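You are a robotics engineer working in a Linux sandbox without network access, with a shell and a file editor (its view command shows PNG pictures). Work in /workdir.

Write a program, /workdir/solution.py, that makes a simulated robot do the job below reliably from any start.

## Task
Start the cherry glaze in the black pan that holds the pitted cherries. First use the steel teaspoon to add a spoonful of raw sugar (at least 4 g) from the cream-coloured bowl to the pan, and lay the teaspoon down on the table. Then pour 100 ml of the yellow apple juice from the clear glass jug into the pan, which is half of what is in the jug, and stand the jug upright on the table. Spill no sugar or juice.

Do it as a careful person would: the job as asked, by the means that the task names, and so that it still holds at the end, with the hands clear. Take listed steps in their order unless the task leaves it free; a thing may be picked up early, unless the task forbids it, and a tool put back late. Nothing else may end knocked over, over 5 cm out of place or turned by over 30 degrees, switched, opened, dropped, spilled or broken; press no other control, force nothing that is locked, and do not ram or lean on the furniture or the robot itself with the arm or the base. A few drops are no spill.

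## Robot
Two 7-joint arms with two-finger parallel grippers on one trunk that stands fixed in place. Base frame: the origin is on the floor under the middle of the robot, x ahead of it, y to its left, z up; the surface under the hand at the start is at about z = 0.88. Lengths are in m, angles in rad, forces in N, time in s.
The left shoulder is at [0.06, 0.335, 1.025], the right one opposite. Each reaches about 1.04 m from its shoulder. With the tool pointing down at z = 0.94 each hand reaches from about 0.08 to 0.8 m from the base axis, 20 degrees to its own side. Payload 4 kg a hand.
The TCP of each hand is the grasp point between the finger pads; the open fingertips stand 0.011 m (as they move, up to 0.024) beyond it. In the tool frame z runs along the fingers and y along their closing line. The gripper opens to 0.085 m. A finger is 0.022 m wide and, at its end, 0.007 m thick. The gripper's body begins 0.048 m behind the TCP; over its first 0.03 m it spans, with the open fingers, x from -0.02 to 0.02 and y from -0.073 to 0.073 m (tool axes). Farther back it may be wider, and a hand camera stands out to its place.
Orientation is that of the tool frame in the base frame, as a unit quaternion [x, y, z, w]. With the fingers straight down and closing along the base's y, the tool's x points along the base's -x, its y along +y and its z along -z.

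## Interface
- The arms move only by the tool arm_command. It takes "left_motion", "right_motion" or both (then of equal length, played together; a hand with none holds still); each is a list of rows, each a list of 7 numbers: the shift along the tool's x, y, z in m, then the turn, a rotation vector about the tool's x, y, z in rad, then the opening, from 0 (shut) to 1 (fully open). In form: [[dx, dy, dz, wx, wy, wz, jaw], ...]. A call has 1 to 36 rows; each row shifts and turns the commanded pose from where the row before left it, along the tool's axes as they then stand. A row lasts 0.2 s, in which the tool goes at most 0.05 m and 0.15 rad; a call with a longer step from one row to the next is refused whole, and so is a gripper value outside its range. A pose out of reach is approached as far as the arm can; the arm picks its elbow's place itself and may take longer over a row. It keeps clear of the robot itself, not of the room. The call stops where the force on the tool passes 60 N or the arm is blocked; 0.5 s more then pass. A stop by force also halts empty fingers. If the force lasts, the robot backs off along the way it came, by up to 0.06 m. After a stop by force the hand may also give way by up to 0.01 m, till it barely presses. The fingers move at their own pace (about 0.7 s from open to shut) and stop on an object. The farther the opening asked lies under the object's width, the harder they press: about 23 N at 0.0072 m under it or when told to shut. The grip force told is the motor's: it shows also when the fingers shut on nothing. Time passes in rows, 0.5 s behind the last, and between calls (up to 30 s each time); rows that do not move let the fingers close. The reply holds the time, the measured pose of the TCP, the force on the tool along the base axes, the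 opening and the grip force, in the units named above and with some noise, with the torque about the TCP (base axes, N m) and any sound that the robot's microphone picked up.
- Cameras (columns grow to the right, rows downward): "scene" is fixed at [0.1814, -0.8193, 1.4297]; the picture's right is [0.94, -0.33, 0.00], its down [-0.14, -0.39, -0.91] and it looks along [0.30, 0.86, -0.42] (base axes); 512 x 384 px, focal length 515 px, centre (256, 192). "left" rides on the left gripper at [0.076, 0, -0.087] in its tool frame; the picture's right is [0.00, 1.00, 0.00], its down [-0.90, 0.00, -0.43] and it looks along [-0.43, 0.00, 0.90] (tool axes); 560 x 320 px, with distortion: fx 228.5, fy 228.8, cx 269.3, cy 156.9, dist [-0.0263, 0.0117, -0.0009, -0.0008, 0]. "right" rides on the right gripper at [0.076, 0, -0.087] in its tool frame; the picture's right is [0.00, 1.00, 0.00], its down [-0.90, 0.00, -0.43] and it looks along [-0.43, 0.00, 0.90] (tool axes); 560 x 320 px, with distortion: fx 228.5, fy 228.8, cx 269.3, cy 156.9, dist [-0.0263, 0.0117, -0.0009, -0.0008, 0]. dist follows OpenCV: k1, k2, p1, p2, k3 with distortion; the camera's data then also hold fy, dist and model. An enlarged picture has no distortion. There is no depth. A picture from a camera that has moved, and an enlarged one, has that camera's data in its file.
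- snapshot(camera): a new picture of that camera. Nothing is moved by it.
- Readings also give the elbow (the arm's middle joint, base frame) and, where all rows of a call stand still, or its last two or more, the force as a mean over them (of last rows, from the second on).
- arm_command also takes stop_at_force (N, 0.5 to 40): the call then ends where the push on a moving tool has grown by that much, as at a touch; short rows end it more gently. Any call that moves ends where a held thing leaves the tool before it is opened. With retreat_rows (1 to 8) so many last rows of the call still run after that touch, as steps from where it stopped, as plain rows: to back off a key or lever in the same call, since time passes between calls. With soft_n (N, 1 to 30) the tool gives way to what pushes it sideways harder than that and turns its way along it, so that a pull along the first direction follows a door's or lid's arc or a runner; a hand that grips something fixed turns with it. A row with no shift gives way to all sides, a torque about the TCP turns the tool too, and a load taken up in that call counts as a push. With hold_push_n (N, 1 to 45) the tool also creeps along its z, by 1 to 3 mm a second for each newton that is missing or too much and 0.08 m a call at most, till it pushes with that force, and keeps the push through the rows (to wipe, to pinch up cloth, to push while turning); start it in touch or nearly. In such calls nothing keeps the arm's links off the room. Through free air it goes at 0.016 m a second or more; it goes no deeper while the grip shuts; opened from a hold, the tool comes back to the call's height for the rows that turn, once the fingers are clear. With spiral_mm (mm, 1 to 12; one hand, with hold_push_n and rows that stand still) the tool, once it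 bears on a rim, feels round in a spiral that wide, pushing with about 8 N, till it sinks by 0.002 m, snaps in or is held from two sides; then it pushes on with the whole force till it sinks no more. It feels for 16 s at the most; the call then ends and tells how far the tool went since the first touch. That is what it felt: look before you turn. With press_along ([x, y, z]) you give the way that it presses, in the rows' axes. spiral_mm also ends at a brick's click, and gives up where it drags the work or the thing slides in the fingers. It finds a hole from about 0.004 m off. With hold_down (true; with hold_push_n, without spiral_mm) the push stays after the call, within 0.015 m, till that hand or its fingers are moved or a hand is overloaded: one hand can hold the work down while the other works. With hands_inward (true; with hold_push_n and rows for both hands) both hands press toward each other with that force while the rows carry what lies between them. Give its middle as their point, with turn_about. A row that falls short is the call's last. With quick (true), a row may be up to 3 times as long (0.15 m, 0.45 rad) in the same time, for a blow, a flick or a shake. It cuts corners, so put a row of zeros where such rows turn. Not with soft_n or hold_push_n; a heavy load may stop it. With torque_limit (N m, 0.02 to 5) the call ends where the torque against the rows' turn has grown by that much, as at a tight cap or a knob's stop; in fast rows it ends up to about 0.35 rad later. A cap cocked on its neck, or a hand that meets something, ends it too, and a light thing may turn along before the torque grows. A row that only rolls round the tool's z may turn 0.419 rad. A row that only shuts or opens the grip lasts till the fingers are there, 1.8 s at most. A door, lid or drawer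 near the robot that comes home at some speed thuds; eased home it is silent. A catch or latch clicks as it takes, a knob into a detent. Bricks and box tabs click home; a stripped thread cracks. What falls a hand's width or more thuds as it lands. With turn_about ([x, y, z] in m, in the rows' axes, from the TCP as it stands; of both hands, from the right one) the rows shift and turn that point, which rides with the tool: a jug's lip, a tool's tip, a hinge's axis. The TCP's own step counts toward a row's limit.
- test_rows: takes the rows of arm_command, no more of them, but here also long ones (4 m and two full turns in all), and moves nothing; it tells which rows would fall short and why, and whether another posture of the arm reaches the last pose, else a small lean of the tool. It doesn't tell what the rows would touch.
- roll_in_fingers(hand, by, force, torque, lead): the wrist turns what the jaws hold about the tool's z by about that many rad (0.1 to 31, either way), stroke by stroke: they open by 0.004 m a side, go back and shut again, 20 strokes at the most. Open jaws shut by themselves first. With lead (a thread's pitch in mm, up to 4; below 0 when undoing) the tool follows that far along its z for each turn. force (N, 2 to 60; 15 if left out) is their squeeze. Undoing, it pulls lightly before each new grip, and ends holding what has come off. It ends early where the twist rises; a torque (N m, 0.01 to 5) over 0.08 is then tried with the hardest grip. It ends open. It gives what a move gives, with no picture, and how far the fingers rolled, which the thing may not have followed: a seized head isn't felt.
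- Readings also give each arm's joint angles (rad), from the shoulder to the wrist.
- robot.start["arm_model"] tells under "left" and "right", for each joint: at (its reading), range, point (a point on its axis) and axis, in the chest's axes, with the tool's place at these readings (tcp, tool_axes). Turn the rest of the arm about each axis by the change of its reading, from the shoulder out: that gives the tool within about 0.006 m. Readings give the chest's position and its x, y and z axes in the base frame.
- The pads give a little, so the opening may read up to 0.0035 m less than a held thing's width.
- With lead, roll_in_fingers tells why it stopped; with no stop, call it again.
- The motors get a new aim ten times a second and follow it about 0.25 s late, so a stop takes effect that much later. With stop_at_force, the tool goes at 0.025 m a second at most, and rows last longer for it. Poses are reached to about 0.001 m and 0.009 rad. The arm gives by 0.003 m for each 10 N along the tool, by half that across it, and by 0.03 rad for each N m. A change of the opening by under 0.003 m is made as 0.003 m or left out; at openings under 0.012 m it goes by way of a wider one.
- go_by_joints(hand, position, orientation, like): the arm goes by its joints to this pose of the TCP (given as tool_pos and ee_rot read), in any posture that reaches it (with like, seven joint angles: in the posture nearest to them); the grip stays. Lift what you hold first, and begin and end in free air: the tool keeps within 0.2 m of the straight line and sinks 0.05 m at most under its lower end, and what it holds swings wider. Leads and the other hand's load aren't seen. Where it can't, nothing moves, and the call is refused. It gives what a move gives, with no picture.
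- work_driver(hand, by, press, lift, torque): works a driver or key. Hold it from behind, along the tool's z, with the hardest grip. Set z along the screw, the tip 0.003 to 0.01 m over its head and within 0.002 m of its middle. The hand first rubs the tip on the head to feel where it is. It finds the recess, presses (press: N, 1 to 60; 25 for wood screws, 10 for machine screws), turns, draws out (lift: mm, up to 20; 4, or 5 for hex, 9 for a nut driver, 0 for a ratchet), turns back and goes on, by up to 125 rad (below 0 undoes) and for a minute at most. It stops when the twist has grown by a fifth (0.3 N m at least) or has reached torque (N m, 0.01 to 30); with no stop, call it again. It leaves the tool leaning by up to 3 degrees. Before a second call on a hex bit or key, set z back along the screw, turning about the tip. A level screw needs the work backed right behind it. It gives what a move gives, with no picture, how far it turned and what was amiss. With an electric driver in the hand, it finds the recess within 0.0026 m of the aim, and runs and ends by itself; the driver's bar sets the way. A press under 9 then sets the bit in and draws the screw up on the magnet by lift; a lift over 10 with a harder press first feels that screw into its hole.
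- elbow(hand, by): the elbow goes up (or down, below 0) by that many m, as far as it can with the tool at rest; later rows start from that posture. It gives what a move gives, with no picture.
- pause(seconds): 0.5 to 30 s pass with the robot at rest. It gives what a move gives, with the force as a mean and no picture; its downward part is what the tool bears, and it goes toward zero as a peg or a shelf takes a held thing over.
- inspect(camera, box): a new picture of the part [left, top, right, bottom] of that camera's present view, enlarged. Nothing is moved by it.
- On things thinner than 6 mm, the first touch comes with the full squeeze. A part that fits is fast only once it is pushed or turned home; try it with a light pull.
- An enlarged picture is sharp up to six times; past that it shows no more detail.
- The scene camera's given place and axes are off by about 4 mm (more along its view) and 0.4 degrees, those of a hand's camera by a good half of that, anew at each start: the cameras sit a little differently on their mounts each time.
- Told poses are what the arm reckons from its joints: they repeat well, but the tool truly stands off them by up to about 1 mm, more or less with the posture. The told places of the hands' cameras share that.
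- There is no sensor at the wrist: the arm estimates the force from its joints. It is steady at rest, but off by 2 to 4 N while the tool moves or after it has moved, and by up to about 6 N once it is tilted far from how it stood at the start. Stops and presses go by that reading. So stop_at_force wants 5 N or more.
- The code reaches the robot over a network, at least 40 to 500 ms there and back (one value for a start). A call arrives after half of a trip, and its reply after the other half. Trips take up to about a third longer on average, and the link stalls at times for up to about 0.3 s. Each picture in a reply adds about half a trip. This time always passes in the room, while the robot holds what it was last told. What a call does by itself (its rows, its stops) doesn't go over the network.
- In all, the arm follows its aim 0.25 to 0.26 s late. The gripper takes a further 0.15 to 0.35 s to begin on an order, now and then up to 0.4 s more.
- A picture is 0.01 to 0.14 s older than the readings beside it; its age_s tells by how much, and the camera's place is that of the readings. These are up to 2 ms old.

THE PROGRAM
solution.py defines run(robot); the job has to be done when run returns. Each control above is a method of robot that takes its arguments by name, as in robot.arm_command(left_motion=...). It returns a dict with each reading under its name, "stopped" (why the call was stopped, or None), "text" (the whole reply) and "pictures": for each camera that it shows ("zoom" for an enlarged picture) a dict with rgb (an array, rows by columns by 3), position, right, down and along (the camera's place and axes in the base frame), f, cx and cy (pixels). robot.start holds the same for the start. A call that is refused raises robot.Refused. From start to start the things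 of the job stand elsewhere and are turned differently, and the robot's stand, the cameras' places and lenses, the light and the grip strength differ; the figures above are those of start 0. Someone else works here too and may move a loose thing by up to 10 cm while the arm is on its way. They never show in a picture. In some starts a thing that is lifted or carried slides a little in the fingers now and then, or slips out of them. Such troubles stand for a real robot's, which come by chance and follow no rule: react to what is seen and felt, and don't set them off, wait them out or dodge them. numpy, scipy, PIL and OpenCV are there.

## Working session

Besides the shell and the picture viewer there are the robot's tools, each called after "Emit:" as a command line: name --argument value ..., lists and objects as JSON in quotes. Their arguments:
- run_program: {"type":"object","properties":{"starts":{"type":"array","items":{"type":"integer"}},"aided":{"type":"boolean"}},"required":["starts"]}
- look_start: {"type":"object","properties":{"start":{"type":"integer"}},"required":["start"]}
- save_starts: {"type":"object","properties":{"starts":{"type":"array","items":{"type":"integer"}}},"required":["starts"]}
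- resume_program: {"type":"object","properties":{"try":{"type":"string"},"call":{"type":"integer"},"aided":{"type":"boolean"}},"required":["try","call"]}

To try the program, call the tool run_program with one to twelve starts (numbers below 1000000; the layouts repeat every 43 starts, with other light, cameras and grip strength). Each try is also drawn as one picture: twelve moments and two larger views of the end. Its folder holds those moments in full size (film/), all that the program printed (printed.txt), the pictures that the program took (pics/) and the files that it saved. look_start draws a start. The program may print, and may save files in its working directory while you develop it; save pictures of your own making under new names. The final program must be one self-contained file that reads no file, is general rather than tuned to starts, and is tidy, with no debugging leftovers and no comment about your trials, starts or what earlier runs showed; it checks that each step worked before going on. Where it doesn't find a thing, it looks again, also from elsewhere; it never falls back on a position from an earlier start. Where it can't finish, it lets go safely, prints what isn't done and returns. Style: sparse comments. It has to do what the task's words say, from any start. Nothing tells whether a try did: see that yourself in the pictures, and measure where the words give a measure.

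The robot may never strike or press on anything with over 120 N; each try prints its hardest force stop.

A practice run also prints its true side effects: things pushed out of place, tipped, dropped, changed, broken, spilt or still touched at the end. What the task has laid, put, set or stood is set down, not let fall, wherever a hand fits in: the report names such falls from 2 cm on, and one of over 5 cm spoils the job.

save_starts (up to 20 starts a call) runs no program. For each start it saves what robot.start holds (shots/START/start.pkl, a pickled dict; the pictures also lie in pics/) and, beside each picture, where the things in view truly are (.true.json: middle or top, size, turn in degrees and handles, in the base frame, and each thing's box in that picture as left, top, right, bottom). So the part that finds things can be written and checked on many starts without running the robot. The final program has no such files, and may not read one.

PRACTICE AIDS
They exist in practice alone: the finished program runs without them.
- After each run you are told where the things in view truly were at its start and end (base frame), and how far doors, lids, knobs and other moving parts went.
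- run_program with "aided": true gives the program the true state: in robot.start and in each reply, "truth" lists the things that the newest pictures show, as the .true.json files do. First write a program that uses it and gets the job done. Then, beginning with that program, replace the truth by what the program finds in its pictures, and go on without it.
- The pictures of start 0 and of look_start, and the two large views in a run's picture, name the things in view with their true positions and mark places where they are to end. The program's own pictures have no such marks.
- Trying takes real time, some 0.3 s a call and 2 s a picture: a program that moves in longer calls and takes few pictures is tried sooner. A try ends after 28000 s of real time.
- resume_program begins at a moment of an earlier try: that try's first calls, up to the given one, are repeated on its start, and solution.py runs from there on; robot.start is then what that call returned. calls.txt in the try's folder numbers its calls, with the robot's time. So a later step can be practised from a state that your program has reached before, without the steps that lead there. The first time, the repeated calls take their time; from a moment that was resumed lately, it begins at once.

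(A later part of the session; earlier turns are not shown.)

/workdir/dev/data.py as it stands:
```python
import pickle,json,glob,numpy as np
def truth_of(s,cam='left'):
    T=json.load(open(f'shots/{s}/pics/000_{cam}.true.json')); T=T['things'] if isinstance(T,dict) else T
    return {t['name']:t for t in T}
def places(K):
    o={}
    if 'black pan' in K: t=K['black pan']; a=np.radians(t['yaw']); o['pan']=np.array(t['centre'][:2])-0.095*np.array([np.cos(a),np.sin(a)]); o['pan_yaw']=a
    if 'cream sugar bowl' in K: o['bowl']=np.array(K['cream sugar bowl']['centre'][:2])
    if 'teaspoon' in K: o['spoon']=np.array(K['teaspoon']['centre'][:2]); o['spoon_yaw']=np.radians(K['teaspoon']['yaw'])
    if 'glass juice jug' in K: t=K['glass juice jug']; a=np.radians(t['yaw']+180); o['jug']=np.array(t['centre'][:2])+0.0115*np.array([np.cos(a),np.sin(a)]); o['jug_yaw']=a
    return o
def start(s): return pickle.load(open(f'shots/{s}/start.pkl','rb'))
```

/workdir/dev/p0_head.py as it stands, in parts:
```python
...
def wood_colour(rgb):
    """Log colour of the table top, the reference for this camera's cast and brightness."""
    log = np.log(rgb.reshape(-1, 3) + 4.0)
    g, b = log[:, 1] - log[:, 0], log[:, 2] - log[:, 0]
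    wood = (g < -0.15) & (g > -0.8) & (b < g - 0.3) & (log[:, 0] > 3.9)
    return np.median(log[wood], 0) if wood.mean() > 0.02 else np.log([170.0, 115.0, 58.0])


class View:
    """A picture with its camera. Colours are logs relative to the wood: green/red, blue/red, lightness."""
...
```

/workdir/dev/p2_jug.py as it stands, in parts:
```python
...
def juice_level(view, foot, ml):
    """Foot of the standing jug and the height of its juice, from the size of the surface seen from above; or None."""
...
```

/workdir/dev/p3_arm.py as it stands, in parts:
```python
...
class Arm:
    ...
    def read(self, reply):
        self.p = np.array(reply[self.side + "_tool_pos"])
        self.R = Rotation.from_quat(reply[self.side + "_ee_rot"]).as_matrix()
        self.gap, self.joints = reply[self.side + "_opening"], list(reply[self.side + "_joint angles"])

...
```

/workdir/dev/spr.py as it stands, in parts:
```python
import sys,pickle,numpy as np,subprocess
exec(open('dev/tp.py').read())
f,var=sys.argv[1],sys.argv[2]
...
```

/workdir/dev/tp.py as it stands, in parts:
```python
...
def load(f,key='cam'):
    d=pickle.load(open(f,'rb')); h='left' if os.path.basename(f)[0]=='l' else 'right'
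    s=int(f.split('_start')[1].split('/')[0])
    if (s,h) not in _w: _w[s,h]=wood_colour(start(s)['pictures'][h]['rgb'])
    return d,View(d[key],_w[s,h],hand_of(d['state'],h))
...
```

Emit:
run_program --starts '[104,105,106,107,108,109,110,111,112,113,114,115]'

```text
start 104: the program ran to its end; ended at 159 s after 95 calls; force stops 0; side effects: none; picture: runs/033_start104/film.png
truly, at the start (base frame, m): teaspoon middle [0.381, 0.311, 0.887], turned 87.0 degrees; cream sugar bowl middle [0.553, 0.252, 0.905], turned -85.0 degrees; black pan middle [0.53, -0.045, 0.933], turned -90.0 degrees; wooden table top [0.65, 0.1, 0.88], turned -90.0 degrees; glass juice jug middle [0.63, -0.213, 0.948], turned -90.0 degrees; pitted cherry middle [0.477, 0.072, 0.895], turned -2.0 degrees; pitted cherry middle [0.505, 0.072, 0.895], turned -78.0 degrees; pitted cherry middle [0.487, 0.093, 0.895], turned -30.0 degrees; pitted cherry middle [0.536, 0.069, 0.896], turned -159.0 degrees; pitted cherry middle [0.505, 0.114, 0.895], turned 32.0 degrees; pitted cherry middle [0.519, 0.098, 0.895], turned -103.0 degrees; pitted cherry middle [0.577, 0.053, 0.895], turned 81.0 degrees; pitted cherry middle [0.531, 0.121, 0.895], turned -51.0 degrees; pitted cherry middle [0.544, 0.096, 0.895], turned 180.0 degrees; pitted cherry middle [0.568, 0.074, 0.895], turned 127.0 degrees; pitted cherry middle [0.6, 0.047, 0.895], turned 153.0 degrees
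truly, at the end (base frame, m): teaspoon middle [0.446, 0.383, 0.887], turned -105.0 degrees; cream sugar bowl middle [0.552, 0.25, 0.905], turned -86.0 degrees; black pan middle [0.53, -0.045, 0.933], turned -90.0 degrees; wooden table top [0.65, 0.1, 0.88], turned -90.0 degrees; glass juice jug middle [0.622, -0.222, 0.948], turned -101.0 degrees; lime middle [0.8, -0.294, 0.924], turned -87.0 degrees; lime middle [0.834, -0.242, 0.925], turned -92.0 degrees; lime middle [0.814, -0.371, 0.925], turned -90.0 degrees; green apple middle [0.861, -0.315, 0.935], turned -90.0 degrees; pitted cherry middle [0.554, -0.028, 0.896], turned 8.0 degrees; lime middle [0.914, -0.337, 0.961], turned -75.0 degrees; red cherry middle [0.705, 0.393, 0.896], turned 160.0 degrees; green apple middle [0.909, -0.248, 0.936], turned -90.0 degrees; red cherry middle [0.711, 0.367, 0.896], turned -149.0 degrees; pitted cherry middle [0.497, 0.002, 0.896], turned -130.0 degrees; green apple middle [0.896, -0.392, 0.934], turned -90.0 degrees
Done, with 106 ml of juice poured

start 105: the program ran to its end; ended at 210 s after 154 calls; force stops 0; side effects: none; picture: runs/033_start105/film.png
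truly, at the start (base frame, m): teaspoon middle [0.474, 0.285, 0.887], turned 158.0 degrees; cream sugar bowl middle [0.61, 0.15, 0.905], turned -90.0 degrees; black pan middle [0.53, -0.145, 0.933], turned -90.0 degrees; wooden table top [0.65, 0.0, 0.88], turned -90.0 degrees; glass juice jug middle [0.63, -0.313, 0.948], turned -90.0 degrees; pitted cherry middle [0.505, 0.014, 0.895], turned 32.0 degrees; pitted cherry middle [0.477, -0.028, 0.895], turned -2.0 degrees; pitted cherry middle [0.531, 0.021, 0.895], turned -51.0 degrees; pitted cherry middle [0.487, -0.007, 0.895], turned -30.0 degrees; pitted cherry middle [0.505, -0.028, 0.895], turned -78.0 degrees; pitted cherry middle [0.519, -0.002, 0.895], turned -103.0 degrees; pitted cherry middle [0.536, -0.031, 0.896], turned -159.0 degrees; pitted cherry middle [0.563, 0.013, 0.895], turned -143.0 degrees; pitted cherry middle [0.544, -0.004, 0.895], turned 180.0 degrees; pitted cherry middle [0.577, -0.047, 0.895], turned 81.0 degrees; pitted cherry middle [0.568, -0.026, 0.895], turned 127.0 degrees
truly, at the end (base frame, m): teaspoon middle [0.477, 0.284, 0.887], turned -105.0 degrees; cream sugar bowl middle [0.609, 0.148, 0.905], turned -91.0 degrees; black pan middle [0.53, -0.145, 0.933], turned -90.0 degrees; wooden table top [0.65, 0.0, 0.88], turned -90.0 degrees; glass juice jug middle [0.628, -0.222, 0.948], turned -64.0 degrees; pitted cherry middle [0.553, -0.134, 0.895], turned -174.0 degrees; lime middle [0.8, -0.394, 0.924], turned -87.0 degrees; lime middle [0.834, -0.342, 0.925], turned -92.0 degrees; pitted cherry middle [0.591, -0.061, 0.895], turned 58.0 degrees; pitted cherry middle [0.55, -0.053, 0.896], turned -76.0 degrees; pitted cherry middle [0.499, -0.078, 0.897], turned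 -92.0 degrees; pitted cherry middle [0.507, -0.052, 0.896], turned 24.0 degrees; green apple middle [0.861, -0.415, 0.935], turned -90.0 degrees; lime middle [0.814, -0.471, 0.925], turned -90.0 degrees; pitted cherry middle [0.551, -0.011, 0.896], turned -172.0 degrees; pitted cherry middle [0.599, 0.0, 0.895], turned 81.0 degrees
Trouble: the jug is not where it was
Trouble: the jug has slid in the fingers
Trouble: stopped in row 9 (right hand): the held thing left the tool; the commanded pose is now the measured one
Trouble: the juice's level cannot be seen
Done, with 106 ml of juice poured

start 106: the program ran to its end; ended at 193 s after 125 calls; force stops 0; side effects: none; picture: runs/033_start106/film.png
truly, at the start (base frame, m): teaspoon middle [0.465, 0.382, 0.887], turned -14.0 degrees; cream sugar bowl middle [0.66, 0.2, 0.905], turned -90.0 degrees; black pan middle [0.58, -0.095, 0.933], turned -90.0 degrees; wooden table top [0.7, 0.05, 0.88], turned -90.0 degrees; glass juice jug middle [0.68, -0.263, 0.948], turned -90.0 degrees; pitted cherry middle [0.527, 0.021, 0.895], turned -2.0 degrees; pitted cherry middle [0.537, 0.043, 0.895], turned -30.0 degrees; pitted cherry middle [0.555, 0.022, 0.895], turned -78.0 degrees; pitted cherry middle [0.586, 0.019, 0.896], turned -159.0 degrees; pitted cherry middle [0.569, 0.048, 0.895], turned -103.0 degrees; pitted cherry middle [0.555, 0.064, 0.895], turned 32.0 degrees; pitted cherry middle [0.594, 0.046, 0.895], turned 180.0 degrees; pitted cherry middle [0.581, 0.071, 0.895], turned -51.0 degrees; pitted cherry middle [0.627, 0.003, 0.895], turned 81.0 degrees; pitted cherry middle [0.618, 0.024, 0.895], turned 127.0 degrees; pitted cherry middle [0.613, 0.063, 0.895], turned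 -143.0 degrees
truly, at the end (base frame, m): teaspoon middle [0.487, 0.385, 0.887], turned -105.0 degrees; cream sugar bowl middle [0.659, 0.198, 0.905], turned -91.0 degrees; black pan middle [0.58, -0.095, 0.933], turned -90.0 degrees; wooden table top [0.7, 0.05, 0.88], turned -90.0 degrees; glass juice jug middle [0.676, -0.16, 0.948], turned -64.0 degrees; lime middle [0.883, -0.292, 0.925], turned -92.0 degrees; lime middle [0.85, -0.345, 0.924], turned -87.0 degrees; pitted cherry middle [0.643, -0.015, 0.895], turned 116.0 degrees; pitted cherry middle [0.586, -0.04, 0.895], turned 81.0 degrees; pitted cherry middle [0.578, -0.003, 0.895], turned -36.0 degrees; green apple middle [0.911, -0.365, 0.935], turned -90.0 degrees; pitted cherry middle [0.589, 0.024, 0.895], turned -177.0 degrees; pitted cherry middle [0.652, 0.046, 0.895], turned 139.0 degrees; lime middle [0.864, -0.421, 0.925], turned -90.0 degrees; green apple middle [0.959, -0.298, 0.936], turned -90.0 degrees; pitted cherry middle [0.627, 0.045, 0.895], turned 104.0 degrees
Trouble: the jug has slid in the fingers
Done, with 111 ml of juice poured

start 107: the program ran to its end; ended at 144 s after 89 calls; force stops 0; side effects: none; picture: runs/033_start107/film.png
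truly, at the start (base frame, m): teaspoon middle [0.413, 0.329, 0.887], turned 28.0 degrees; cream sugar bowl middle [0.61, 0.25, 0.905], turned -90.0 degrees; black pan middle [0.53, -0.045, 0.933], turned -90.0 degrees; wooden table top [0.65, 0.1, 0.88], turned -90.0 degrees; glass juice jug middle [0.63, -0.213, 0.948], turned -90.0 degrees; pitted cherry middle [0.477, 0.072, 0.895], turned -2.0 degrees; pitted cherry middle [0.505, 0.072, 0.895], turned -78.0 degrees; pitted cherry middle [0.487, 0.093, 0.895], turned -30.0 degrees; pitted cherry middle [0.536, 0.069, 0.896], turned -159.0 degrees; pitted cherry middle [0.519, 0.098, 0.895], turned -103.0 degrees; pitted cherry middle [0.505, 0.114, 0.895], turned 32.0 degrees; pitted cherry middle [0.577, 0.053, 0.895], turned 81.0 degrees; pitted cherry middle [0.544, 0.096, 0.895], turned 180.0 degrees; pitted cherry middle [0.568, 0.074, 0.895], turned 127.0 degrees; pitted cherry middle [0.6, 0.047, 0.895], turned 153.0 degrees; pitted cherry middle [0.531, 0.121, 0.895], turned -51.0 degrees
truly, at the end (base frame, m): teaspoon middle [0.445, 0.333, 0.887], turned -105.0 degrees; cream sugar bowl middle [0.61, 0.249, 0.905], turned -90.0 degrees; black pan middle [0.53, -0.045, 0.933], turned -90.0 degrees; wooden table top [0.65, 0.1, 0.88], turned -90.0 degrees; glass juice jug middle [0.628, -0.21, 0.948], turned -92.0 degrees; lime middle [0.8, -0.294, 0.924], turned -87.0 degrees; lime middle [0.834, -0.242, 0.925], turned -92.0 degrees; lime middle [0.814, -0.371, 0.925], turned -90.0 degrees; green apple middle [0.861, -0.315, 0.935], turned -90.0 degrees; pitted cherry middle [0.544, 0.021, 0.895], turned 147.0 degrees; green apple middle [0.909, -0.248, 0.936], turned -90.0 degrees; red cherry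 middle [0.705, 0.393, 0.896], turned 160.0 degrees; lime middle [0.914, -0.337, 0.961], turned -75.0 degrees; red cherry middle [0.711, 0.367, 0.896], turned -149.0 degrees; green apple middle [0.896, -0.392, 0.934], turned -90.0 degrees; red cherry middle [0.723, 0.413, 0.896], turned 110.0 degrees
Done, with 108 ml of juice poured

start 108: the program ran to its end; ended at 157 s after 93 calls; force stops 0; side effects: none; picture: runs/033_start108/film.png
truly, at the start (base frame, m): teaspoon middle [0.395, 0.34, 0.887], turned 140.0 degrees; cream sugar bowl middle [0.56, 0.2, 0.905], turned -90.0 degrees; black pan middle [0.48, -0.095, 0.933], turned -90.0 degrees; wooden table top [0.6, 0.05, 0.88], turned -90.0 degrees; glass juice jug middle [0.58, -0.263, 0.948], turned -90.0 degrees; pitted cherry middle [0.455, 0.064, 0.895], turned 32.0 degrees; pitted cherry middle [0.481, 0.071, 0.895], turned -51.0 degrees; pitted cherry middle [0.437, 0.043, 0.895], turned -30.0 degrees; pitted cherry middle [0.469, 0.048, 0.895], turned -103.0 degrees; pitted cherry middle [0.513, 0.063, 0.895], turned -143.0 degrees; pitted cherry middle [0.494, 0.046, 0.895], turned 180.0 degrees; pitted cherry middle [0.427, 0.022, 0.895], turned -2.0 degrees; pitted cherry middle [0.455, 0.022, 0.895], turned -78.0 degrees; pitted cherry middle [0.533, 0.048, 0.895], turned 102.0 degrees; pitted cherry middle [0.486, 0.019, 0.896], turned -159.0 degrees; pitted cherry middle [0.518, 0.024, 0.895], turned 127.0 degrees
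truly, at the end (base frame, m): teaspoon middle [0.397, 0.34, 0.887], turned -105.0 degrees; cream sugar bowl middle [0.56, 0.2, 0.905], turned -90.0 degrees; black pan middle [0.48, -0.095, 0.933], turned -90.0 degrees; wooden table top [0.6, 0.05, 0.88], turned -90.0 degrees; glass juice jug middle [0.577, -0.262, 0.948], turned -91.0 degrees; lime middle [0.75, -0.344, 0.924], turned -87.0 degrees; lime middle [0.784, -0.292, 0.925], turned -92.0 degrees; lime middle [0.764, -0.421, 0.925], turned -90.0 degrees; pitted cherry middle [0.486, -0.08, 0.895], turned -152.0 degrees; green apple middle [0.811, -0.365, 0.935], turned -90.0 degrees; red cherry middle [0.655, 0.343, 0.896], turned 160.0 degrees; pitted cherry middle [0.439, -0.077, 0.895], turned -19.0 degrees; cherry stone middle [0.644, 0.475, 0.887], turned 4.0 degrees; red cherry middle [0.673, 0.363, 0.896], turned 110.0 degrees; cherry stone middle [0.644, 0.486, 0.887], turned -43.0 degrees; red cherry middle [0.661, 0.317, 0.896], turned -149.0 degrees
Done, with 102 ml of juice poured

start 109: the program ran to its end; ended at 153 s after 91 calls; force stops 0; side effects: none; picture: runs/033_start109/film.png
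truly, at the start (base frame, m): teaspoon middle [0.479, 0.217, 0.887], turned -76.0 degrees; cream sugar bowl middle [0.66, 0.15, 0.905], turned -90.0 degrees; black pan middle [0.58, -0.145, 0.933], turned -90.0 degrees; wooden table top [0.7, 0.0, 0.88], turned -90.0 degrees; glass juice jug middle [0.68, -0.313, 0.948], turned -90.0 degrees; pitted cherry middle [0.527, -0.029, 0.895], turned -2.0 degrees; pitted cherry middle [0.555, -0.028, 0.895], turned -78.0 degrees; pitted cherry middle [0.537, -0.007, 0.895], turned -30.0 degrees; pitted cherry middle [0.586, -0.031, 0.896], turned -159.0 degrees; pitted cherry middle [0.555, 0.014, 0.895], turned 32.0 degrees; pitted cherry middle [0.569, -0.002, 0.895], turned -103.0 degrees; pitted cherry middle [0.581, 0.021, 0.895], turned -51.0 degrees; pitted cherry middle [0.627, -0.047, 0.895], turned 81.0 degrees; pitted cherry middle [0.594, -0.004, 0.895], turned 180.0 degrees; pitted cherry middle [0.618, -0.026, 0.895], turned 127.0 degrees; pitted cherry middle [0.65, -0.054, 0.895], turned 153.0 degrees
truly, at the end (base frame, m): teaspoon middle [0.495, 0.218, 0.887], turned -106.0 degrees; cream sugar bowl middle [0.659, 0.148, 0.905], turned -91.0 degrees; black pan middle [0.58, -0.145, 0.933], turned -90.0 degrees; wooden table top [0.7, 0.0, 0.88], turned -90.0 degrees; glass juice jug middle [0.681, -0.313, 0.948], turned -90.0 degrees; lime middle [0.85, -0.395, 0.924], turned -87.0 degrees; lime middle [0.883, -0.342, 0.925], turned -92.0 degrees; lime middle [0.864, -0.471, 0.925], turned -90.0 degrees; green apple middle [0.911, -0.415, 0.935], turned -90.0 degrees; pitted cherry middle [0.643, -0.096, 0.896], turned 17.0 degrees; lime middle [0.964, -0.437, 0.961], turned -75.0 degrees; green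 apple middle [0.959, -0.348, 0.936], turned -90.0 degrees; pitted cherry middle [0.598, -0.085, 0.897], turned 141.0 degrees; green apple middle [0.946, -0.492, 0.934], turned -90.0 degrees; pitted cherry middle [0.623, -0.058, 0.897], turned -150.0 degrees; lime middle [0.985, -0.405, 0.924], turned -91.0 degrees
Done, with 108 ml of juice poured

start 110: the program ran to its end; ended at 300 s after 169 calls; force stops 0; side effects: none; picture: runs/033_start110/film.png
truly, at the start (base frame, m): teaspoon middle [0.466, 0.27, 0.887], turned -142.0 degrees; cream sugar bowl middle [0.66, 0.2, 0.905], turned -90.0 degrees; black pan middle [0.58, -0.095, 0.933], turned -90.0 degrees; wooden table top [0.7, 0.05, 0.88], turned -90.0 degrees; glass juice jug middle [0.68, -0.263, 0.948], turned -90.0 degrees; pitted cherry middle [0.555, 0.064, 0.895], turned 32.0 degrees; pitted cherry middle [0.537, 0.043, 0.895], turned -30.0 degrees; pitted cherry middle [0.527, 0.021, 0.895], turned -2.0 degrees; pitted cherry middle [0.581, 0.071, 0.895], turned -51.0 degrees; pitted cherry middle [0.569, 0.048, 0.895], turned -103.0 degrees; pitted cherry middle [0.555, 0.022, 0.895], turned -78.0 degrees; pitted cherry middle [0.594, 0.046, 0.895], turned 180.0 degrees; pitted cherry middle [0.613, 0.063, 0.895], turned -143.0 degrees; pitted cherry middle [0.586, 0.019, 0.896], turned -159.0 degrees; pitted cherry middle [0.633, 0.048, 0.895], turned 102.0 degrees; pitted cherry middle [0.618, 0.024, 0.895], turned 127.0 degrees
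truly, at the end (base frame, m): teaspoon middle [0.499, 0.293, 0.887], turned -105.0 degrees; cream sugar bowl middle [0.66, 0.199, 0.905], turned -90.0 degrees; black pan middle [0.58, -0.095, 0.933], turned -90.0 degrees; wooden table top [0.7, 0.05, 0.88], turned -90.0 degrees; glass juice jug middle [0.675, -0.259, 0.948], turned -90.0 degrees; lime middle [0.85, -0.345, 0.924], turned -87.0 degrees; lime middle [0.883, -0.292, 0.925], turned -92.0 degrees; lime middle [0.864, -0.421, 0.925], turned -90.0 degrees; green apple middle [0.911, -0.365, 0.935], turned -90.0 degrees; pitted cherry middle [0.561, -0.063, 0.895], turned 26.0 degrees; pitted cherry middle [0.534, -0.071, 0.895], turned 98.0 degrees; pitted cherry middle [0.629, -0.037, 0.895], turned -165.0 degrees; green apple middle [0.959, -0.298, 0.936], turned -90.0 degrees; lime middle [0.964, -0.387, 0.961], turned -75.0 degrees; green apple middle [0.946, -0.442, 0.934], turned -90.0 degrees; pitted cherry middle [0.59, -0.014, 0.895], turned 47.0 degrees
Trouble: stopped in row 4 (left hand): the held thing left the tool; the commanded pose is now the measured one
Done, with 108 ml of juice poured

start 111: the program ran to its end; ended at 158 s after 92 calls; force stops 0; side effects: none; picture: runs/033_start111/film.png
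truly, at the start (base frame, m): teaspoon middle [0.479, 0.263, 0.887], turned 84.0 degrees; cream sugar bowl middle [0.61, 0.2, 0.905], turned -90.0 degrees; black pan middle [0.53, -0.095, 0.933], turned -90.0 degrees; wooden table top [0.65, 0.05, 0.88], turned -90.0 degrees; glass juice jug middle [0.63, -0.263, 0.948], turned -90.0 degrees; pitted cherry middle [0.505, 0.064, 0.895], turned 32.0 degrees; pitted cherry middle [0.487, 0.043, 0.895], turned -30.0 degrees; pitted cherry middle [0.531, 0.071, 0.895], turned -51.0 degrees; pitted cherry middle [0.519, 0.048, 0.895], turned -103.0 degrees; pitted cherry middle [0.477, 0.021, 0.895], turned -2.0 degrees; pitted cherry middle [0.563, 0.063, 0.895], turned -143.0 degrees; pitted cherry middle [0.505, 0.022, 0.895], turned -78.0 degrees; pitted cherry middle [0.544, 0.046, 0.895], turned 180.0 degrees; pitted cherry middle [0.536, 0.019, 0.896], turned -159.0 degrees; pitted cherry middle [0.583, 0.048, 0.895], turned 102.0 degrees; pitted cherry middle [0.568, 0.024, 0.895], turned 127.0 degrees
truly, at the end (base frame, m): teaspoon middle [0.468, 0.269, 0.887], turned -105.0 degrees; cream sugar bowl middle [0.61, 0.2, 0.905], turned -89.0 degrees; black pan middle [0.53, -0.095, 0.933], turned -90.0 degrees; wooden table top [0.65, 0.05, 0.88], turned -90.0 degrees; glass juice jug middle [0.629, -0.261, 0.948], turned -92.0 degrees; lime middle [0.8, -0.345, 0.924], turned -87.0 degrees; lime middle [0.833, -0.292, 0.925], turned -92.0 degrees; lime middle [0.814, -0.421, 0.925], turned -90.0 degrees; green apple middle [0.861, -0.365, 0.935], turned -90.0 degrees; pitted cherry middle [0.546, -0.051, 0.898], turned 43.0 degrees; pitted cherry middle [0.595, -0.03, 0.897], turned 142.0 degrees; green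 apple middle [0.909, -0.298, 0.936], turned -90.0 degrees; lime middle [0.914, -0.387, 0.961], turned -75.0 degrees; pitted cherry middle [0.486, -0.044, 0.896], turned 95.0 degrees; pitted cherry middle [0.525, -0.027, 0.896], turned -137.0 degrees; red cherry middle [0.705, 0.343, 0.896], turned 160.0 degrees
Done, with 99 ml of juice poured

start 112: the program ran to its end; ended at 159 s after 95 calls; force stops 0; side effects: none; picture: runs/033_start112/film.png
truly, at the start (base frame, m): teaspoon middle [0.413, 0.346, 0.887], turned 9.0 degrees; cream sugar bowl middle [0.61, 0.25, 0.905], turned -90.0 degrees; black pan middle [0.53, -0.045, 0.933], turned -90.0 degrees; wooden table top [0.65, 0.1, 0.88], turned -90.0 degrees; glass juice jug middle [0.63, -0.213, 0.948], turned -90.0 degrees; pitted cherry middle [0.477, 0.071, 0.895], turned -2.0 degrees; pitted cherry middle [0.505, 0.072, 0.895], turned -78.0 degrees; pitted cherry middle [0.536, 0.069, 0.896], turned -159.0 degrees; pitted cherry middle [0.577, 0.053, 0.895], turned 81.0 degrees; pitted cherry middle [0.487, 0.093, 0.895], turned -30.0 degrees; pitted cherry middle [0.505, 0.114, 0.895], turned 32.0 degrees; pitted cherry middle [0.6, 0.046, 0.895], turned 153.0 degrees; pitted cherry middle [0.519, 0.098, 0.895], turned -103.0 degrees; pitted cherry middle [0.568, 0.074, 0.895], turned 127.0 degrees; pitted cherry middle [0.544, 0.096, 0.895], turned 180.0 degrees; pitted cherry middle [0.593, 0.072, 0.895], turned 50.0 degrees
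truly, at the end (base frame, m): teaspoon middle [0.441, 0.346, 0.887], turned -107.0 degrees; cream sugar bowl middle [0.609, 0.248, 0.905], turned -90.0 degrees; black pan middle [0.53, -0.045, 0.933], turned -90.0 degrees; wooden table top [0.65, 0.1, 0.88], turned -90.0 degrees; glass juice jug middle [0.63, -0.21, 0.948], turned -90.0 degrees; lime middle [0.8, -0.295, 0.924], turned -87.0 degrees; lime middle [0.833, -0.242, 0.925], turned -92.0 degrees; lime middle [0.814, -0.371, 0.925], turned -90.0 degrees; green apple middle [0.861, -0.315, 0.935], turned -90.0 degrees; pitted cherry middle [0.582, 0.008, 0.896], turned 68.0 degrees; green apple middle [0.909, -0.248, 0.936], turned -90.0 degrees; lime middle [0.914, -0.337, 0.961], turned -75.0 degrees; pitted cherry middle [0.531, 0.016, 0.896], turned 126.0 degrees; red cherry middle [0.705, 0.393, 0.896], turned 160.0 degrees; pitted cherry middle [0.587, 0.034, 0.896], turned 154.0 degrees; red cherry middle [0.711, 0.367, 0.896], turned -149.0 degrees
Done, with 100 ml of juice poured

start 113: the program ran to its end; ended at 178 s after 106 calls; force stops 0; side effects: none; picture: runs/033_start113/film.png
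truly, at the start (base frame, m): teaspoon middle [0.437, 0.29, 0.887], turned 105.0 degrees; cream sugar bowl middle [0.604, 0.149, 0.905], turned 5.0 degrees; black pan middle [0.58, -0.145, 0.933], turned -90.0 degrees; wooden table top [0.7, 0.0, 0.88], turned -90.0 degrees; glass juice jug middle [0.68, -0.313, 0.948], turned -90.0 degrees; pitted cherry middle [0.527, -0.029, 0.895], turned -2.0 degrees; pitted cherry middle [0.555, -0.028, 0.895], turned -78.0 degrees; pitted cherry middle [0.537, -0.007, 0.895], turned -30.0 degrees; pitted cherry middle [0.586, -0.031, 0.896], turned -159.0 degrees; pitted cherry middle [0.569, -0.002, 0.895], turned -103.0 degrees; pitted cherry middle [0.555, 0.014, 0.895], turned 32.0 degrees; pitted cherry middle [0.594, -0.004, 0.895], turned 180.0 degrees; pitted cherry middle [0.627, -0.047, 0.895], turned 81.0 degrees; pitted cherry middle [0.618, -0.026, 0.895], turned 127.0 degrees; pitted cherry middle [0.581, 0.021, 0.895], turned -51.0 degrees; pitted cherry middle [0.65, -0.054, 0.895], turned 153.0 degrees
truly, at the end (base frame, m): teaspoon middle [0.537, 0.316, 0.887], turned -105.0 degrees; cream sugar bowl middle [0.604, 0.149, 0.905], turned 4.0 degrees; black pan middle [0.58, -0.145, 0.933], turned -90.0 degrees; wooden table top [0.7, 0.0, 0.88], turned -90.0 degrees; glass juice jug middle [0.675, -0.309, 0.948], turned -90.0 degrees; lime middle [0.85, -0.395, 0.924], turned -87.0 degrees; lime middle [0.883, -0.342, 0.925], turned -92.0 degrees; lime middle [0.864, -0.471, 0.925], turned -90.0 degrees; pitted cherry middle [0.575, -0.134, 0.895], turned -150.0 degrees; green apple middle [0.911, -0.415, 0.935], turned -90.0 degrees; pitted cherry middle [0.542, -0.108, 0.895], turned 102.0 degrees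; green apple middle [0.959, -0.348, 0.936], turned -90.0 degrees; lime middle [0.964, -0.437, 0.961], turned -75.0 degrees; pitted cherry middle [0.604, -0.07, 0.895], turned -166.0 degrees; green apple middle [0.946, -0.492, 0.934], turned -90.0 degrees; pitted cherry middle [0.526, -0.073, 0.895], turned 107.0 degrees
Done, with 95 ml of juice poured

start 114: the program ran to its end; ended at 275 s after 176 calls; force stops 0; side effects: none; picture: runs/033_start114/film.png
truly, at the start (base frame, m): teaspoon middle [0.512, 0.358, 0.887], turned 64.0 degrees; cream sugar bowl middle [0.66, 0.2, 0.905], turned -90.0 degrees; black pan middle [0.58, -0.095, 0.933], turned -90.0 degrees; wooden table top [0.7, 0.05, 0.88], turned -90.0 degrees; glass juice jug middle [0.68, -0.263, 0.948], turned -90.0 degrees; pitted cherry middle [0.555, 0.064, 0.895], turned 32.0 degrees; pitted cherry middle [0.537, 0.043, 0.895], turned -30.0 degrees; pitted cherry middle [0.527, 0.021, 0.895], turned -2.0 degrees; pitted cherry middle [0.581, 0.071, 0.895], turned -51.0 degrees; pitted cherry middle [0.569, 0.048, 0.895], turned -103.0 degrees; pitted cherry middle [0.555, 0.022, 0.895], turned -78.0 degrees; pitted cherry middle [0.594, 0.046, 0.895], turned 180.0 degrees; pitted cherry middle [0.613, 0.063, 0.895], turned -143.0 degrees; pitted cherry middle [0.586, 0.019, 0.896], turned -159.0 degrees; pitted cherry middle [0.633, 0.048, 0.895], turned 102.0 degrees; pitted cherry middle [0.618, 0.024, 0.895], turned 127.0 degrees
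truly, at the end (base frame, m): teaspoon middle [0.51, 0.357, 0.887], turned -105.0 degrees; cream sugar bowl middle [0.66, 0.199, 0.905], turned -90.0 degrees; black pan middle [0.58, -0.095, 0.933], turned -90.0 degrees; wooden table top [0.7, 0.05, 0.88], turned -90.0 degrees; glass juice jug middle [0.666, -0.163, 0.948], turned -79.0 degrees; pitted cherry middle [0.599, -0.08, 0.896], turned -59.0 degrees; pitted cherry middle [0.619, -0.071, 0.896], turned -131.0 degrees; pitted cherry middle [0.644, -0.053, 0.895], turned -112.0 degrees; pitted cherry middle [0.563, -0.049, 0.895], turned 95.0 degrees; pitted cherry middle [0.591, -0.011, 0.895], turned 29.0 degrees; lime middle [0.85, -0.345, 0.924], turned -87.0 degrees; pitted cherry middle [0.509, -0.046, 0.895], turned 123.0 degrees; lime middle [0.883, -0.292, 0.925], turned -92.0 degrees; pitted cherry middle [0.657, 0.039, 0.896], turned 26.0 degrees; pitted cherry middle [0.609, 0.047, 0.895], turned 90.0 degrees; pitted cherry middle [0.56, 0.047, 0.895], turned 148.0 degrees
Trouble: the jug has slid in the fingers
Done, with 102 ml of juice poured

start 115: the program ran to its end; ended at 207 s after 146 calls; force stops 0; side effects: none; picture: runs/033_start115/film.png
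truly, at the start (base frame, m): teaspoon middle [0.432, 0.307, 0.887], turned -61.0 degrees; cream sugar bowl middle [0.56, 0.2, 0.905], turned -90.0 degrees; black pan middle [0.48, -0.095, 0.933], turned -90.0 degrees; wooden table top [0.6, 0.05, 0.88], turned -90.0 degrees; glass juice jug middle [0.58, -0.263, 0.948], turned -90.0 degrees; pitted cherry middle [0.427, 0.021, 0.895], turned -2.0 degrees; pitted cherry middle [0.455, 0.064, 0.895], turned 32.0 degrees; pitted cherry middle [0.437, 0.043, 0.895], turned -30.0 degrees; pitted cherry middle [0.455, 0.022, 0.895], turned -78.0 degrees; pitted cherry middle [0.481, 0.071, 0.895], turned -51.0 degrees; pitted cherry middle [0.469, 0.048, 0.895], turned -103.0 degrees; pitted cherry middle [0.486, 0.019, 0.896], turned -159.0 degrees; pitted cherry middle [0.494, 0.046, 0.895], turned 180.0 degrees; pitted cherry middle [0.527, 0.003, 0.895], turned 81.0 degrees; pitted cherry middle [0.513, 0.063, 0.895], turned -143.0 degrees; pitted cherry middle [0.518, 0.024, 0.895], turned 127.0 degrees
truly, at the end (base frame, m): teaspoon middle [0.429, 0.31, 0.887], turned -105.0 degrees; cream sugar bowl middle [0.558, 0.196, 0.905], turned -92.0 degrees; black pan middle [0.48, -0.095, 0.933], turned -90.0 degrees; wooden table top [0.6, 0.05, 0.88], turned -90.0 degrees; glass juice jug middle [0.576, -0.259, 0.948], turned -94.0 degrees; lime middle [0.75, -0.345, 0.924], turned -87.0 degrees; lime middle [0.783, -0.292, 0.925], turned -92.0 degrees; lime middle [0.764, -0.421, 0.925], turned -90.0 degrees; pitted cherry middle [0.483, -0.081, 0.895], turned -174.0 degrees; green apple middle [0.811, -0.365, 0.935], turned -90.0 degrees; pitted cherry middle [0.443, -0.078, 0.895], turned 163.0 degrees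; red cherry middle [0.655, 0.343, 0.896], turned 160.0 degrees; pitted cherry middle [0.548, -0.043, 0.895], turned 40.0 degrees; red cherry middle [0.673, 0.363, 0.896], turned 110.0 degrees; cherry stone middle [0.644, 0.486, 0.887], turned -43.0 degrees; red cherry middle [0.661, 0.317, 0.896], turned -149.0 degrees
Done, with 102 ml of juice poured
```

View /workdir/runs/033_start105/film.png

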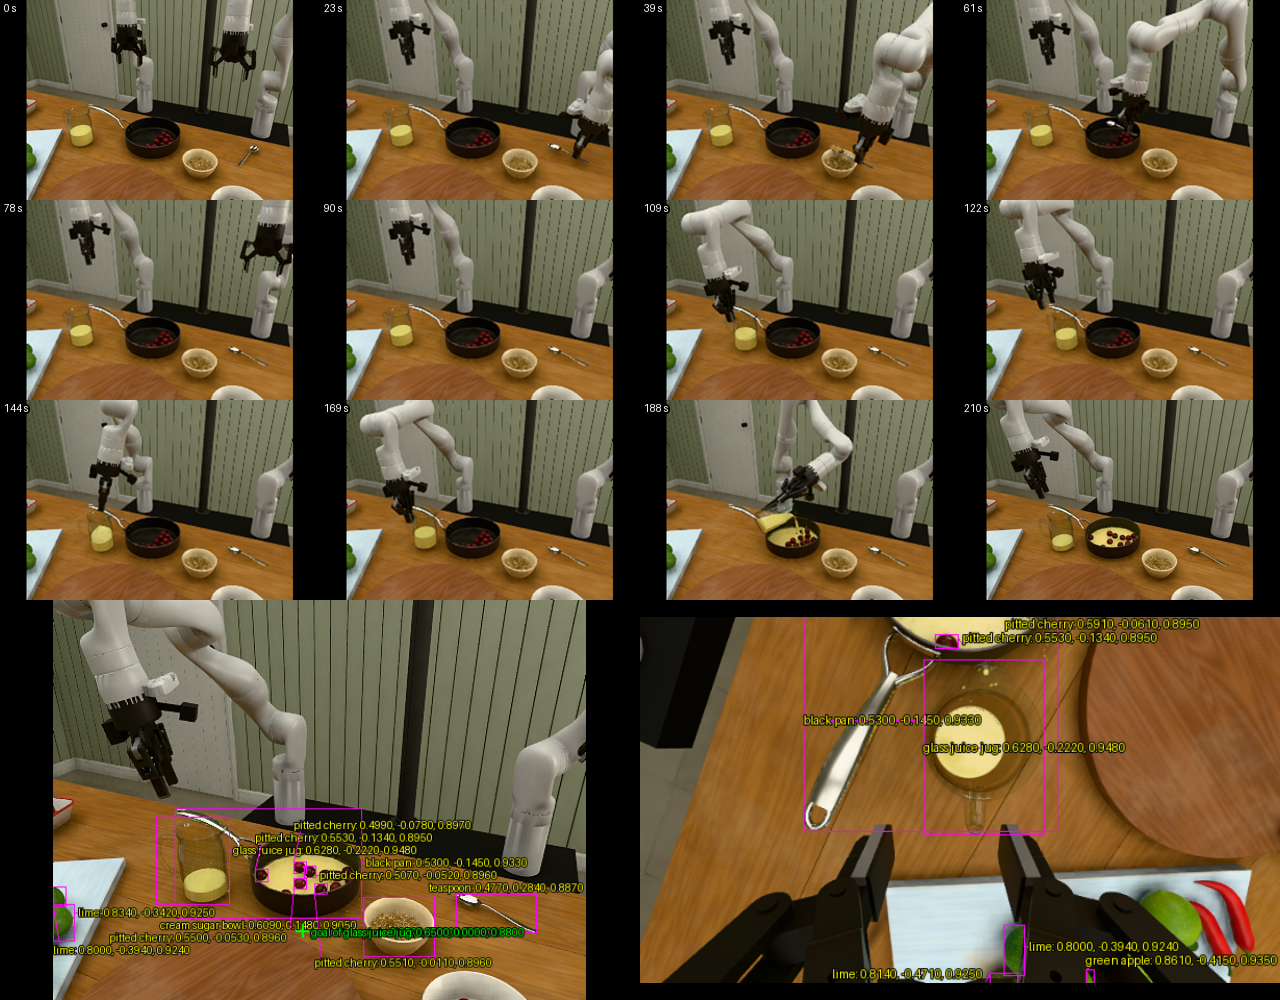

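```bash
cd /workdir; sed -n '44,$p' runs/033_start105/calls.txt | awk '{printf "%s:%s:%s ", $1,$2,substr($4,1,4)}'; echo; ls runs/033_start105/pics | grep png | tr '\n' ' '; cat runs/033_start105/pics/$(ls runs/033_start105/pics | grep json | tail -1) | head -c 700
```

```text
44:82.2:arm_ 45:82.3:snap 46:84.6:arm_ 47:85.4:arm_ 48:85.5:snap 49:87.4:arm_ 50:88.2:arm_ 51:89.8:arm_ 52:89.9:snap 53:92.1:arm_ 54:92.9:arm_ 55:93.0:snap 56:93.2:insp 57:94.1:arm_ 58:97.3:arm_ 59:97.5:snap 60:97.7:snap 61:99.5:arm_ 62:100.9:arm_ 63:102.5:arm_ 64:102.7:snap 65:104.1:arm_ 66:104.9:arm_ 67:106.0:paus 68:106.1:snap 69:108.7:arm_ 70:109.5:arm_ 71:110.6:paus 72:110.7:snap 73:113.6:arm_ 74:113.7:snap 75:115.4:arm_ 76:116.2:arm_ 77:118.0:arm_ 78:118.1:snap 79:120.3:arm_ 80:121.1:arm_ 81:121.2:snap 82:121.4:insp 83:122.3:arm_ 84:125.5:arm_ 85:125.6:snap 86:125.8:snap 87:127.7:arm_ 88:129.3:arm_ 89:131.3:arm_ 90:131.4:snap 91:132.9:arm_ 92:133.8:arm_ 93:134.8:paus 94:134.9:snap 95:136.5:arm_ 96:137.5:arm_ 97:138.6:paus 98:138.7:snap 99:138.9:snap 100:142.1:arm_ 101:144.1:arm_ 102:144.2:snap 103:145.9:arm_ 104:146.7:arm_ 105:149.0:arm_ 106:149.2:snap 107:151.6:arm_ 108:151.7:snap 109:151.9:insp 110:153.4:arm_ 111:153.5:snap 112:153.7:insp 113:154.6:arm_ 114:157.8:arm_ 115:157.9:snap 116:158.1:snap 117:160.0:arm_ 118:161.7:arm_ 119:163.4:arm_ 120:163.5:snap 121:165.0:arm_ 122:166.1:paus 123:166.2:snap 124:167.7:arm_ 125:168.8:paus 126:168.9:snap 127:169.3:snap 128:172.6:arm_ 129:173.6:arm_ 130:174.7:paus 131:174.8:snap 132:177.0:arm_ 133:178.1:paus 134:178.2:snap 135:179.5:arm_ 136:180.6:paus 137:180.7:snap 138:183.4:arm_ 139:186.0:arm_ 140:188.0:arm_ 141:190.6:paus 142:193.2:paus 143:195.6:arm_ 144:196.8:arm_ 145:197.8:arm_ 146:199.4:arm_ 147:200.6:paus 148:200.7:snap 149:202.9:arm_ 150:204.1:arm_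 151:206.8:arm_ 152:208.6:arm_ 153:208.7:snap 154:210.4:arm_ 
000_left.png 000_right.png 000_scene.png 004_left.png 007_left.png 009_left.png 019_left.png 024_left.png 030_left.png 033_left.png 034_left.png 041_left.png 052_left.png 056_right.png 060_right.png 065_right.png 068_right.png 069_zoom.png 073_right.png 074_left.png 079_right.png 083_right.png 088_right.png 090_right.png 095_right.png 098_right.png 099_zoom.png 103_right.png 104_left.png 109_right.png 113_right.png 118_right.png 119_left.png 123_right.png 127_right.png 129_right.png 130_zoom.png 133_right.png 134_zoom.png 137_right.png 138_left.png 143_right.png 146_right.png 150_right.png 151_left.png 155_right.png 159_right.png 162_right.png 175_right.png 180_right.png {"position": [0.6237, -0.2134, 1.0956], "right": [0.8836, 0.4682, 0.0014], "down": [0.4589, -0.8666, 0.1961], "along": [0.0931, -0.1725, -0.9806], "f": 228.5, "cx": 269.3, "cy": 156.9, "fy": 228.8, "dist": [-0.0263, 0.0117, -0.0009, -0.0008, 0], "model": "radial", "age_s": 0.087}
```

```bash
cd /workdir && cat > v/t15.py <<'EOF'
# replays the program's readings on the pictures of an unaided try
import sys,glob,json,re
exec(open('dev/tp.py').read())
def pic(f):
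    c={k:(np.array(v) if isinstance(v,list) else v) for k,v in json.load(open(f[:-4]+'.json')).items()}; c['rgb']=cv2.imread(f)[:,:,::-1].copy(); return c
tiles=[]
for r in sys.argv[1:]:
    r='runs/'+r; L=[l.split() for l in open(r+'/calls.txt') if l[0].isdigit()]
    pours=[L[i][1] for i in range(len(L)-1) if L[i][3]==L[i+1][3]=='pause']
    wood=wood_colour(pic(r+'/pics/000_right.png')['rgb']); lev=[]
    for f in sorted(glob.glob(r+'/pics/*_right.png'))[1:]:
        c=pic(f)
        if abs(c['position'][2]-1.089)<0.012 and c['along'][2]<-0.95:
            v=View(c,wood); d=c['down']*[1,1,0]; g=c['position']+0.007*d/np.linalg.norm(d)
            s=max((juice_level(v,g,ml) for ml in (200,150,100)),key=lambda s:s is not None)
            lev.append(None if s is None else round(s[1]*1000,1))
    print(r[5:],'pours at',pours,'levels',[float(x) if x else x for x in lev])
    ls=sorted(glob.glob(r+'/pics/*_left.png')); first=int(os.path.basename(sorted(glob.glob(r+'/pics/*_right.png'))[1])[:3])
    ls=[f for f in ls if int(os.path.basename(f)[:3])<first]
    low=[f for f in ls if pic(f)['position'][2]<1.12 and pic(f)['position'][1]<0.14]
    t=np.hstack([pic(f)['rgb'][0:150,170:400,::-1][:,:w] for f,w in zip(low[-2:],(140,230))]).copy()
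    cv2.putText(t,r.split('start')[1],(2,14),0,0.55,(0,255,255),2); tiles.append(t)
while len(tiles)%3: tiles.append(tiles[0]*0)
cv2.imwrite('v/a.png',cv2.resize(np.vstack([np.hstack(tiles[i:i+3]) for i in range(0,len(tiles),3)]),None,fx=1.25,fy=1.25,interpolation=cv2.INTER_CUBIC))
EOF
python3 v/t15.py $(cd runs; ls -d 033_*)
```

```text
033_start104 pours at ['137.4'] levels [49.4, 49.2]
033_start105 pours at ['190.6'] levels [52.1, 52.4, 51.0, 52.1, 51.1, 51.6, 24.9]
033_start106 pours at ['169.0'] levels [47.8, 48.2, 48.6, 47.3, 63.0, 21.2]
033_start107 pours at ['124.3'] levels [46.0, 46.0, 19.4]
033_start108 pours at ['135.5'] levels [49.7, 49.5, 24.5]
033_start109 pours at ['131.9'] levels [50.2, 49.9, 23.6]
033_start110 pours at ['193.3', '273.5'] levels [46.1, 46.3, 23.9, 24.7, 25.0, 19.4]
033_start111 pours at ['137.1'] levels [52.0, 51.9, 27.6]
033_start112 pours at ['136.6'] levels [45.6, 45.7, 20.8]
033_start113 pours at ['155.8'] levels [54.3, 54.1, 30.9]
033_start114 pours at ['144.9', '251.3'] levels [50.2, 49.6, 32.4, 33.6, 33.7, 33.4, 25.0]
033_start115 pours at ['121.8', '187.3'] levels [49.4, 48.5, 34.2, 34.3, 24.2]
```

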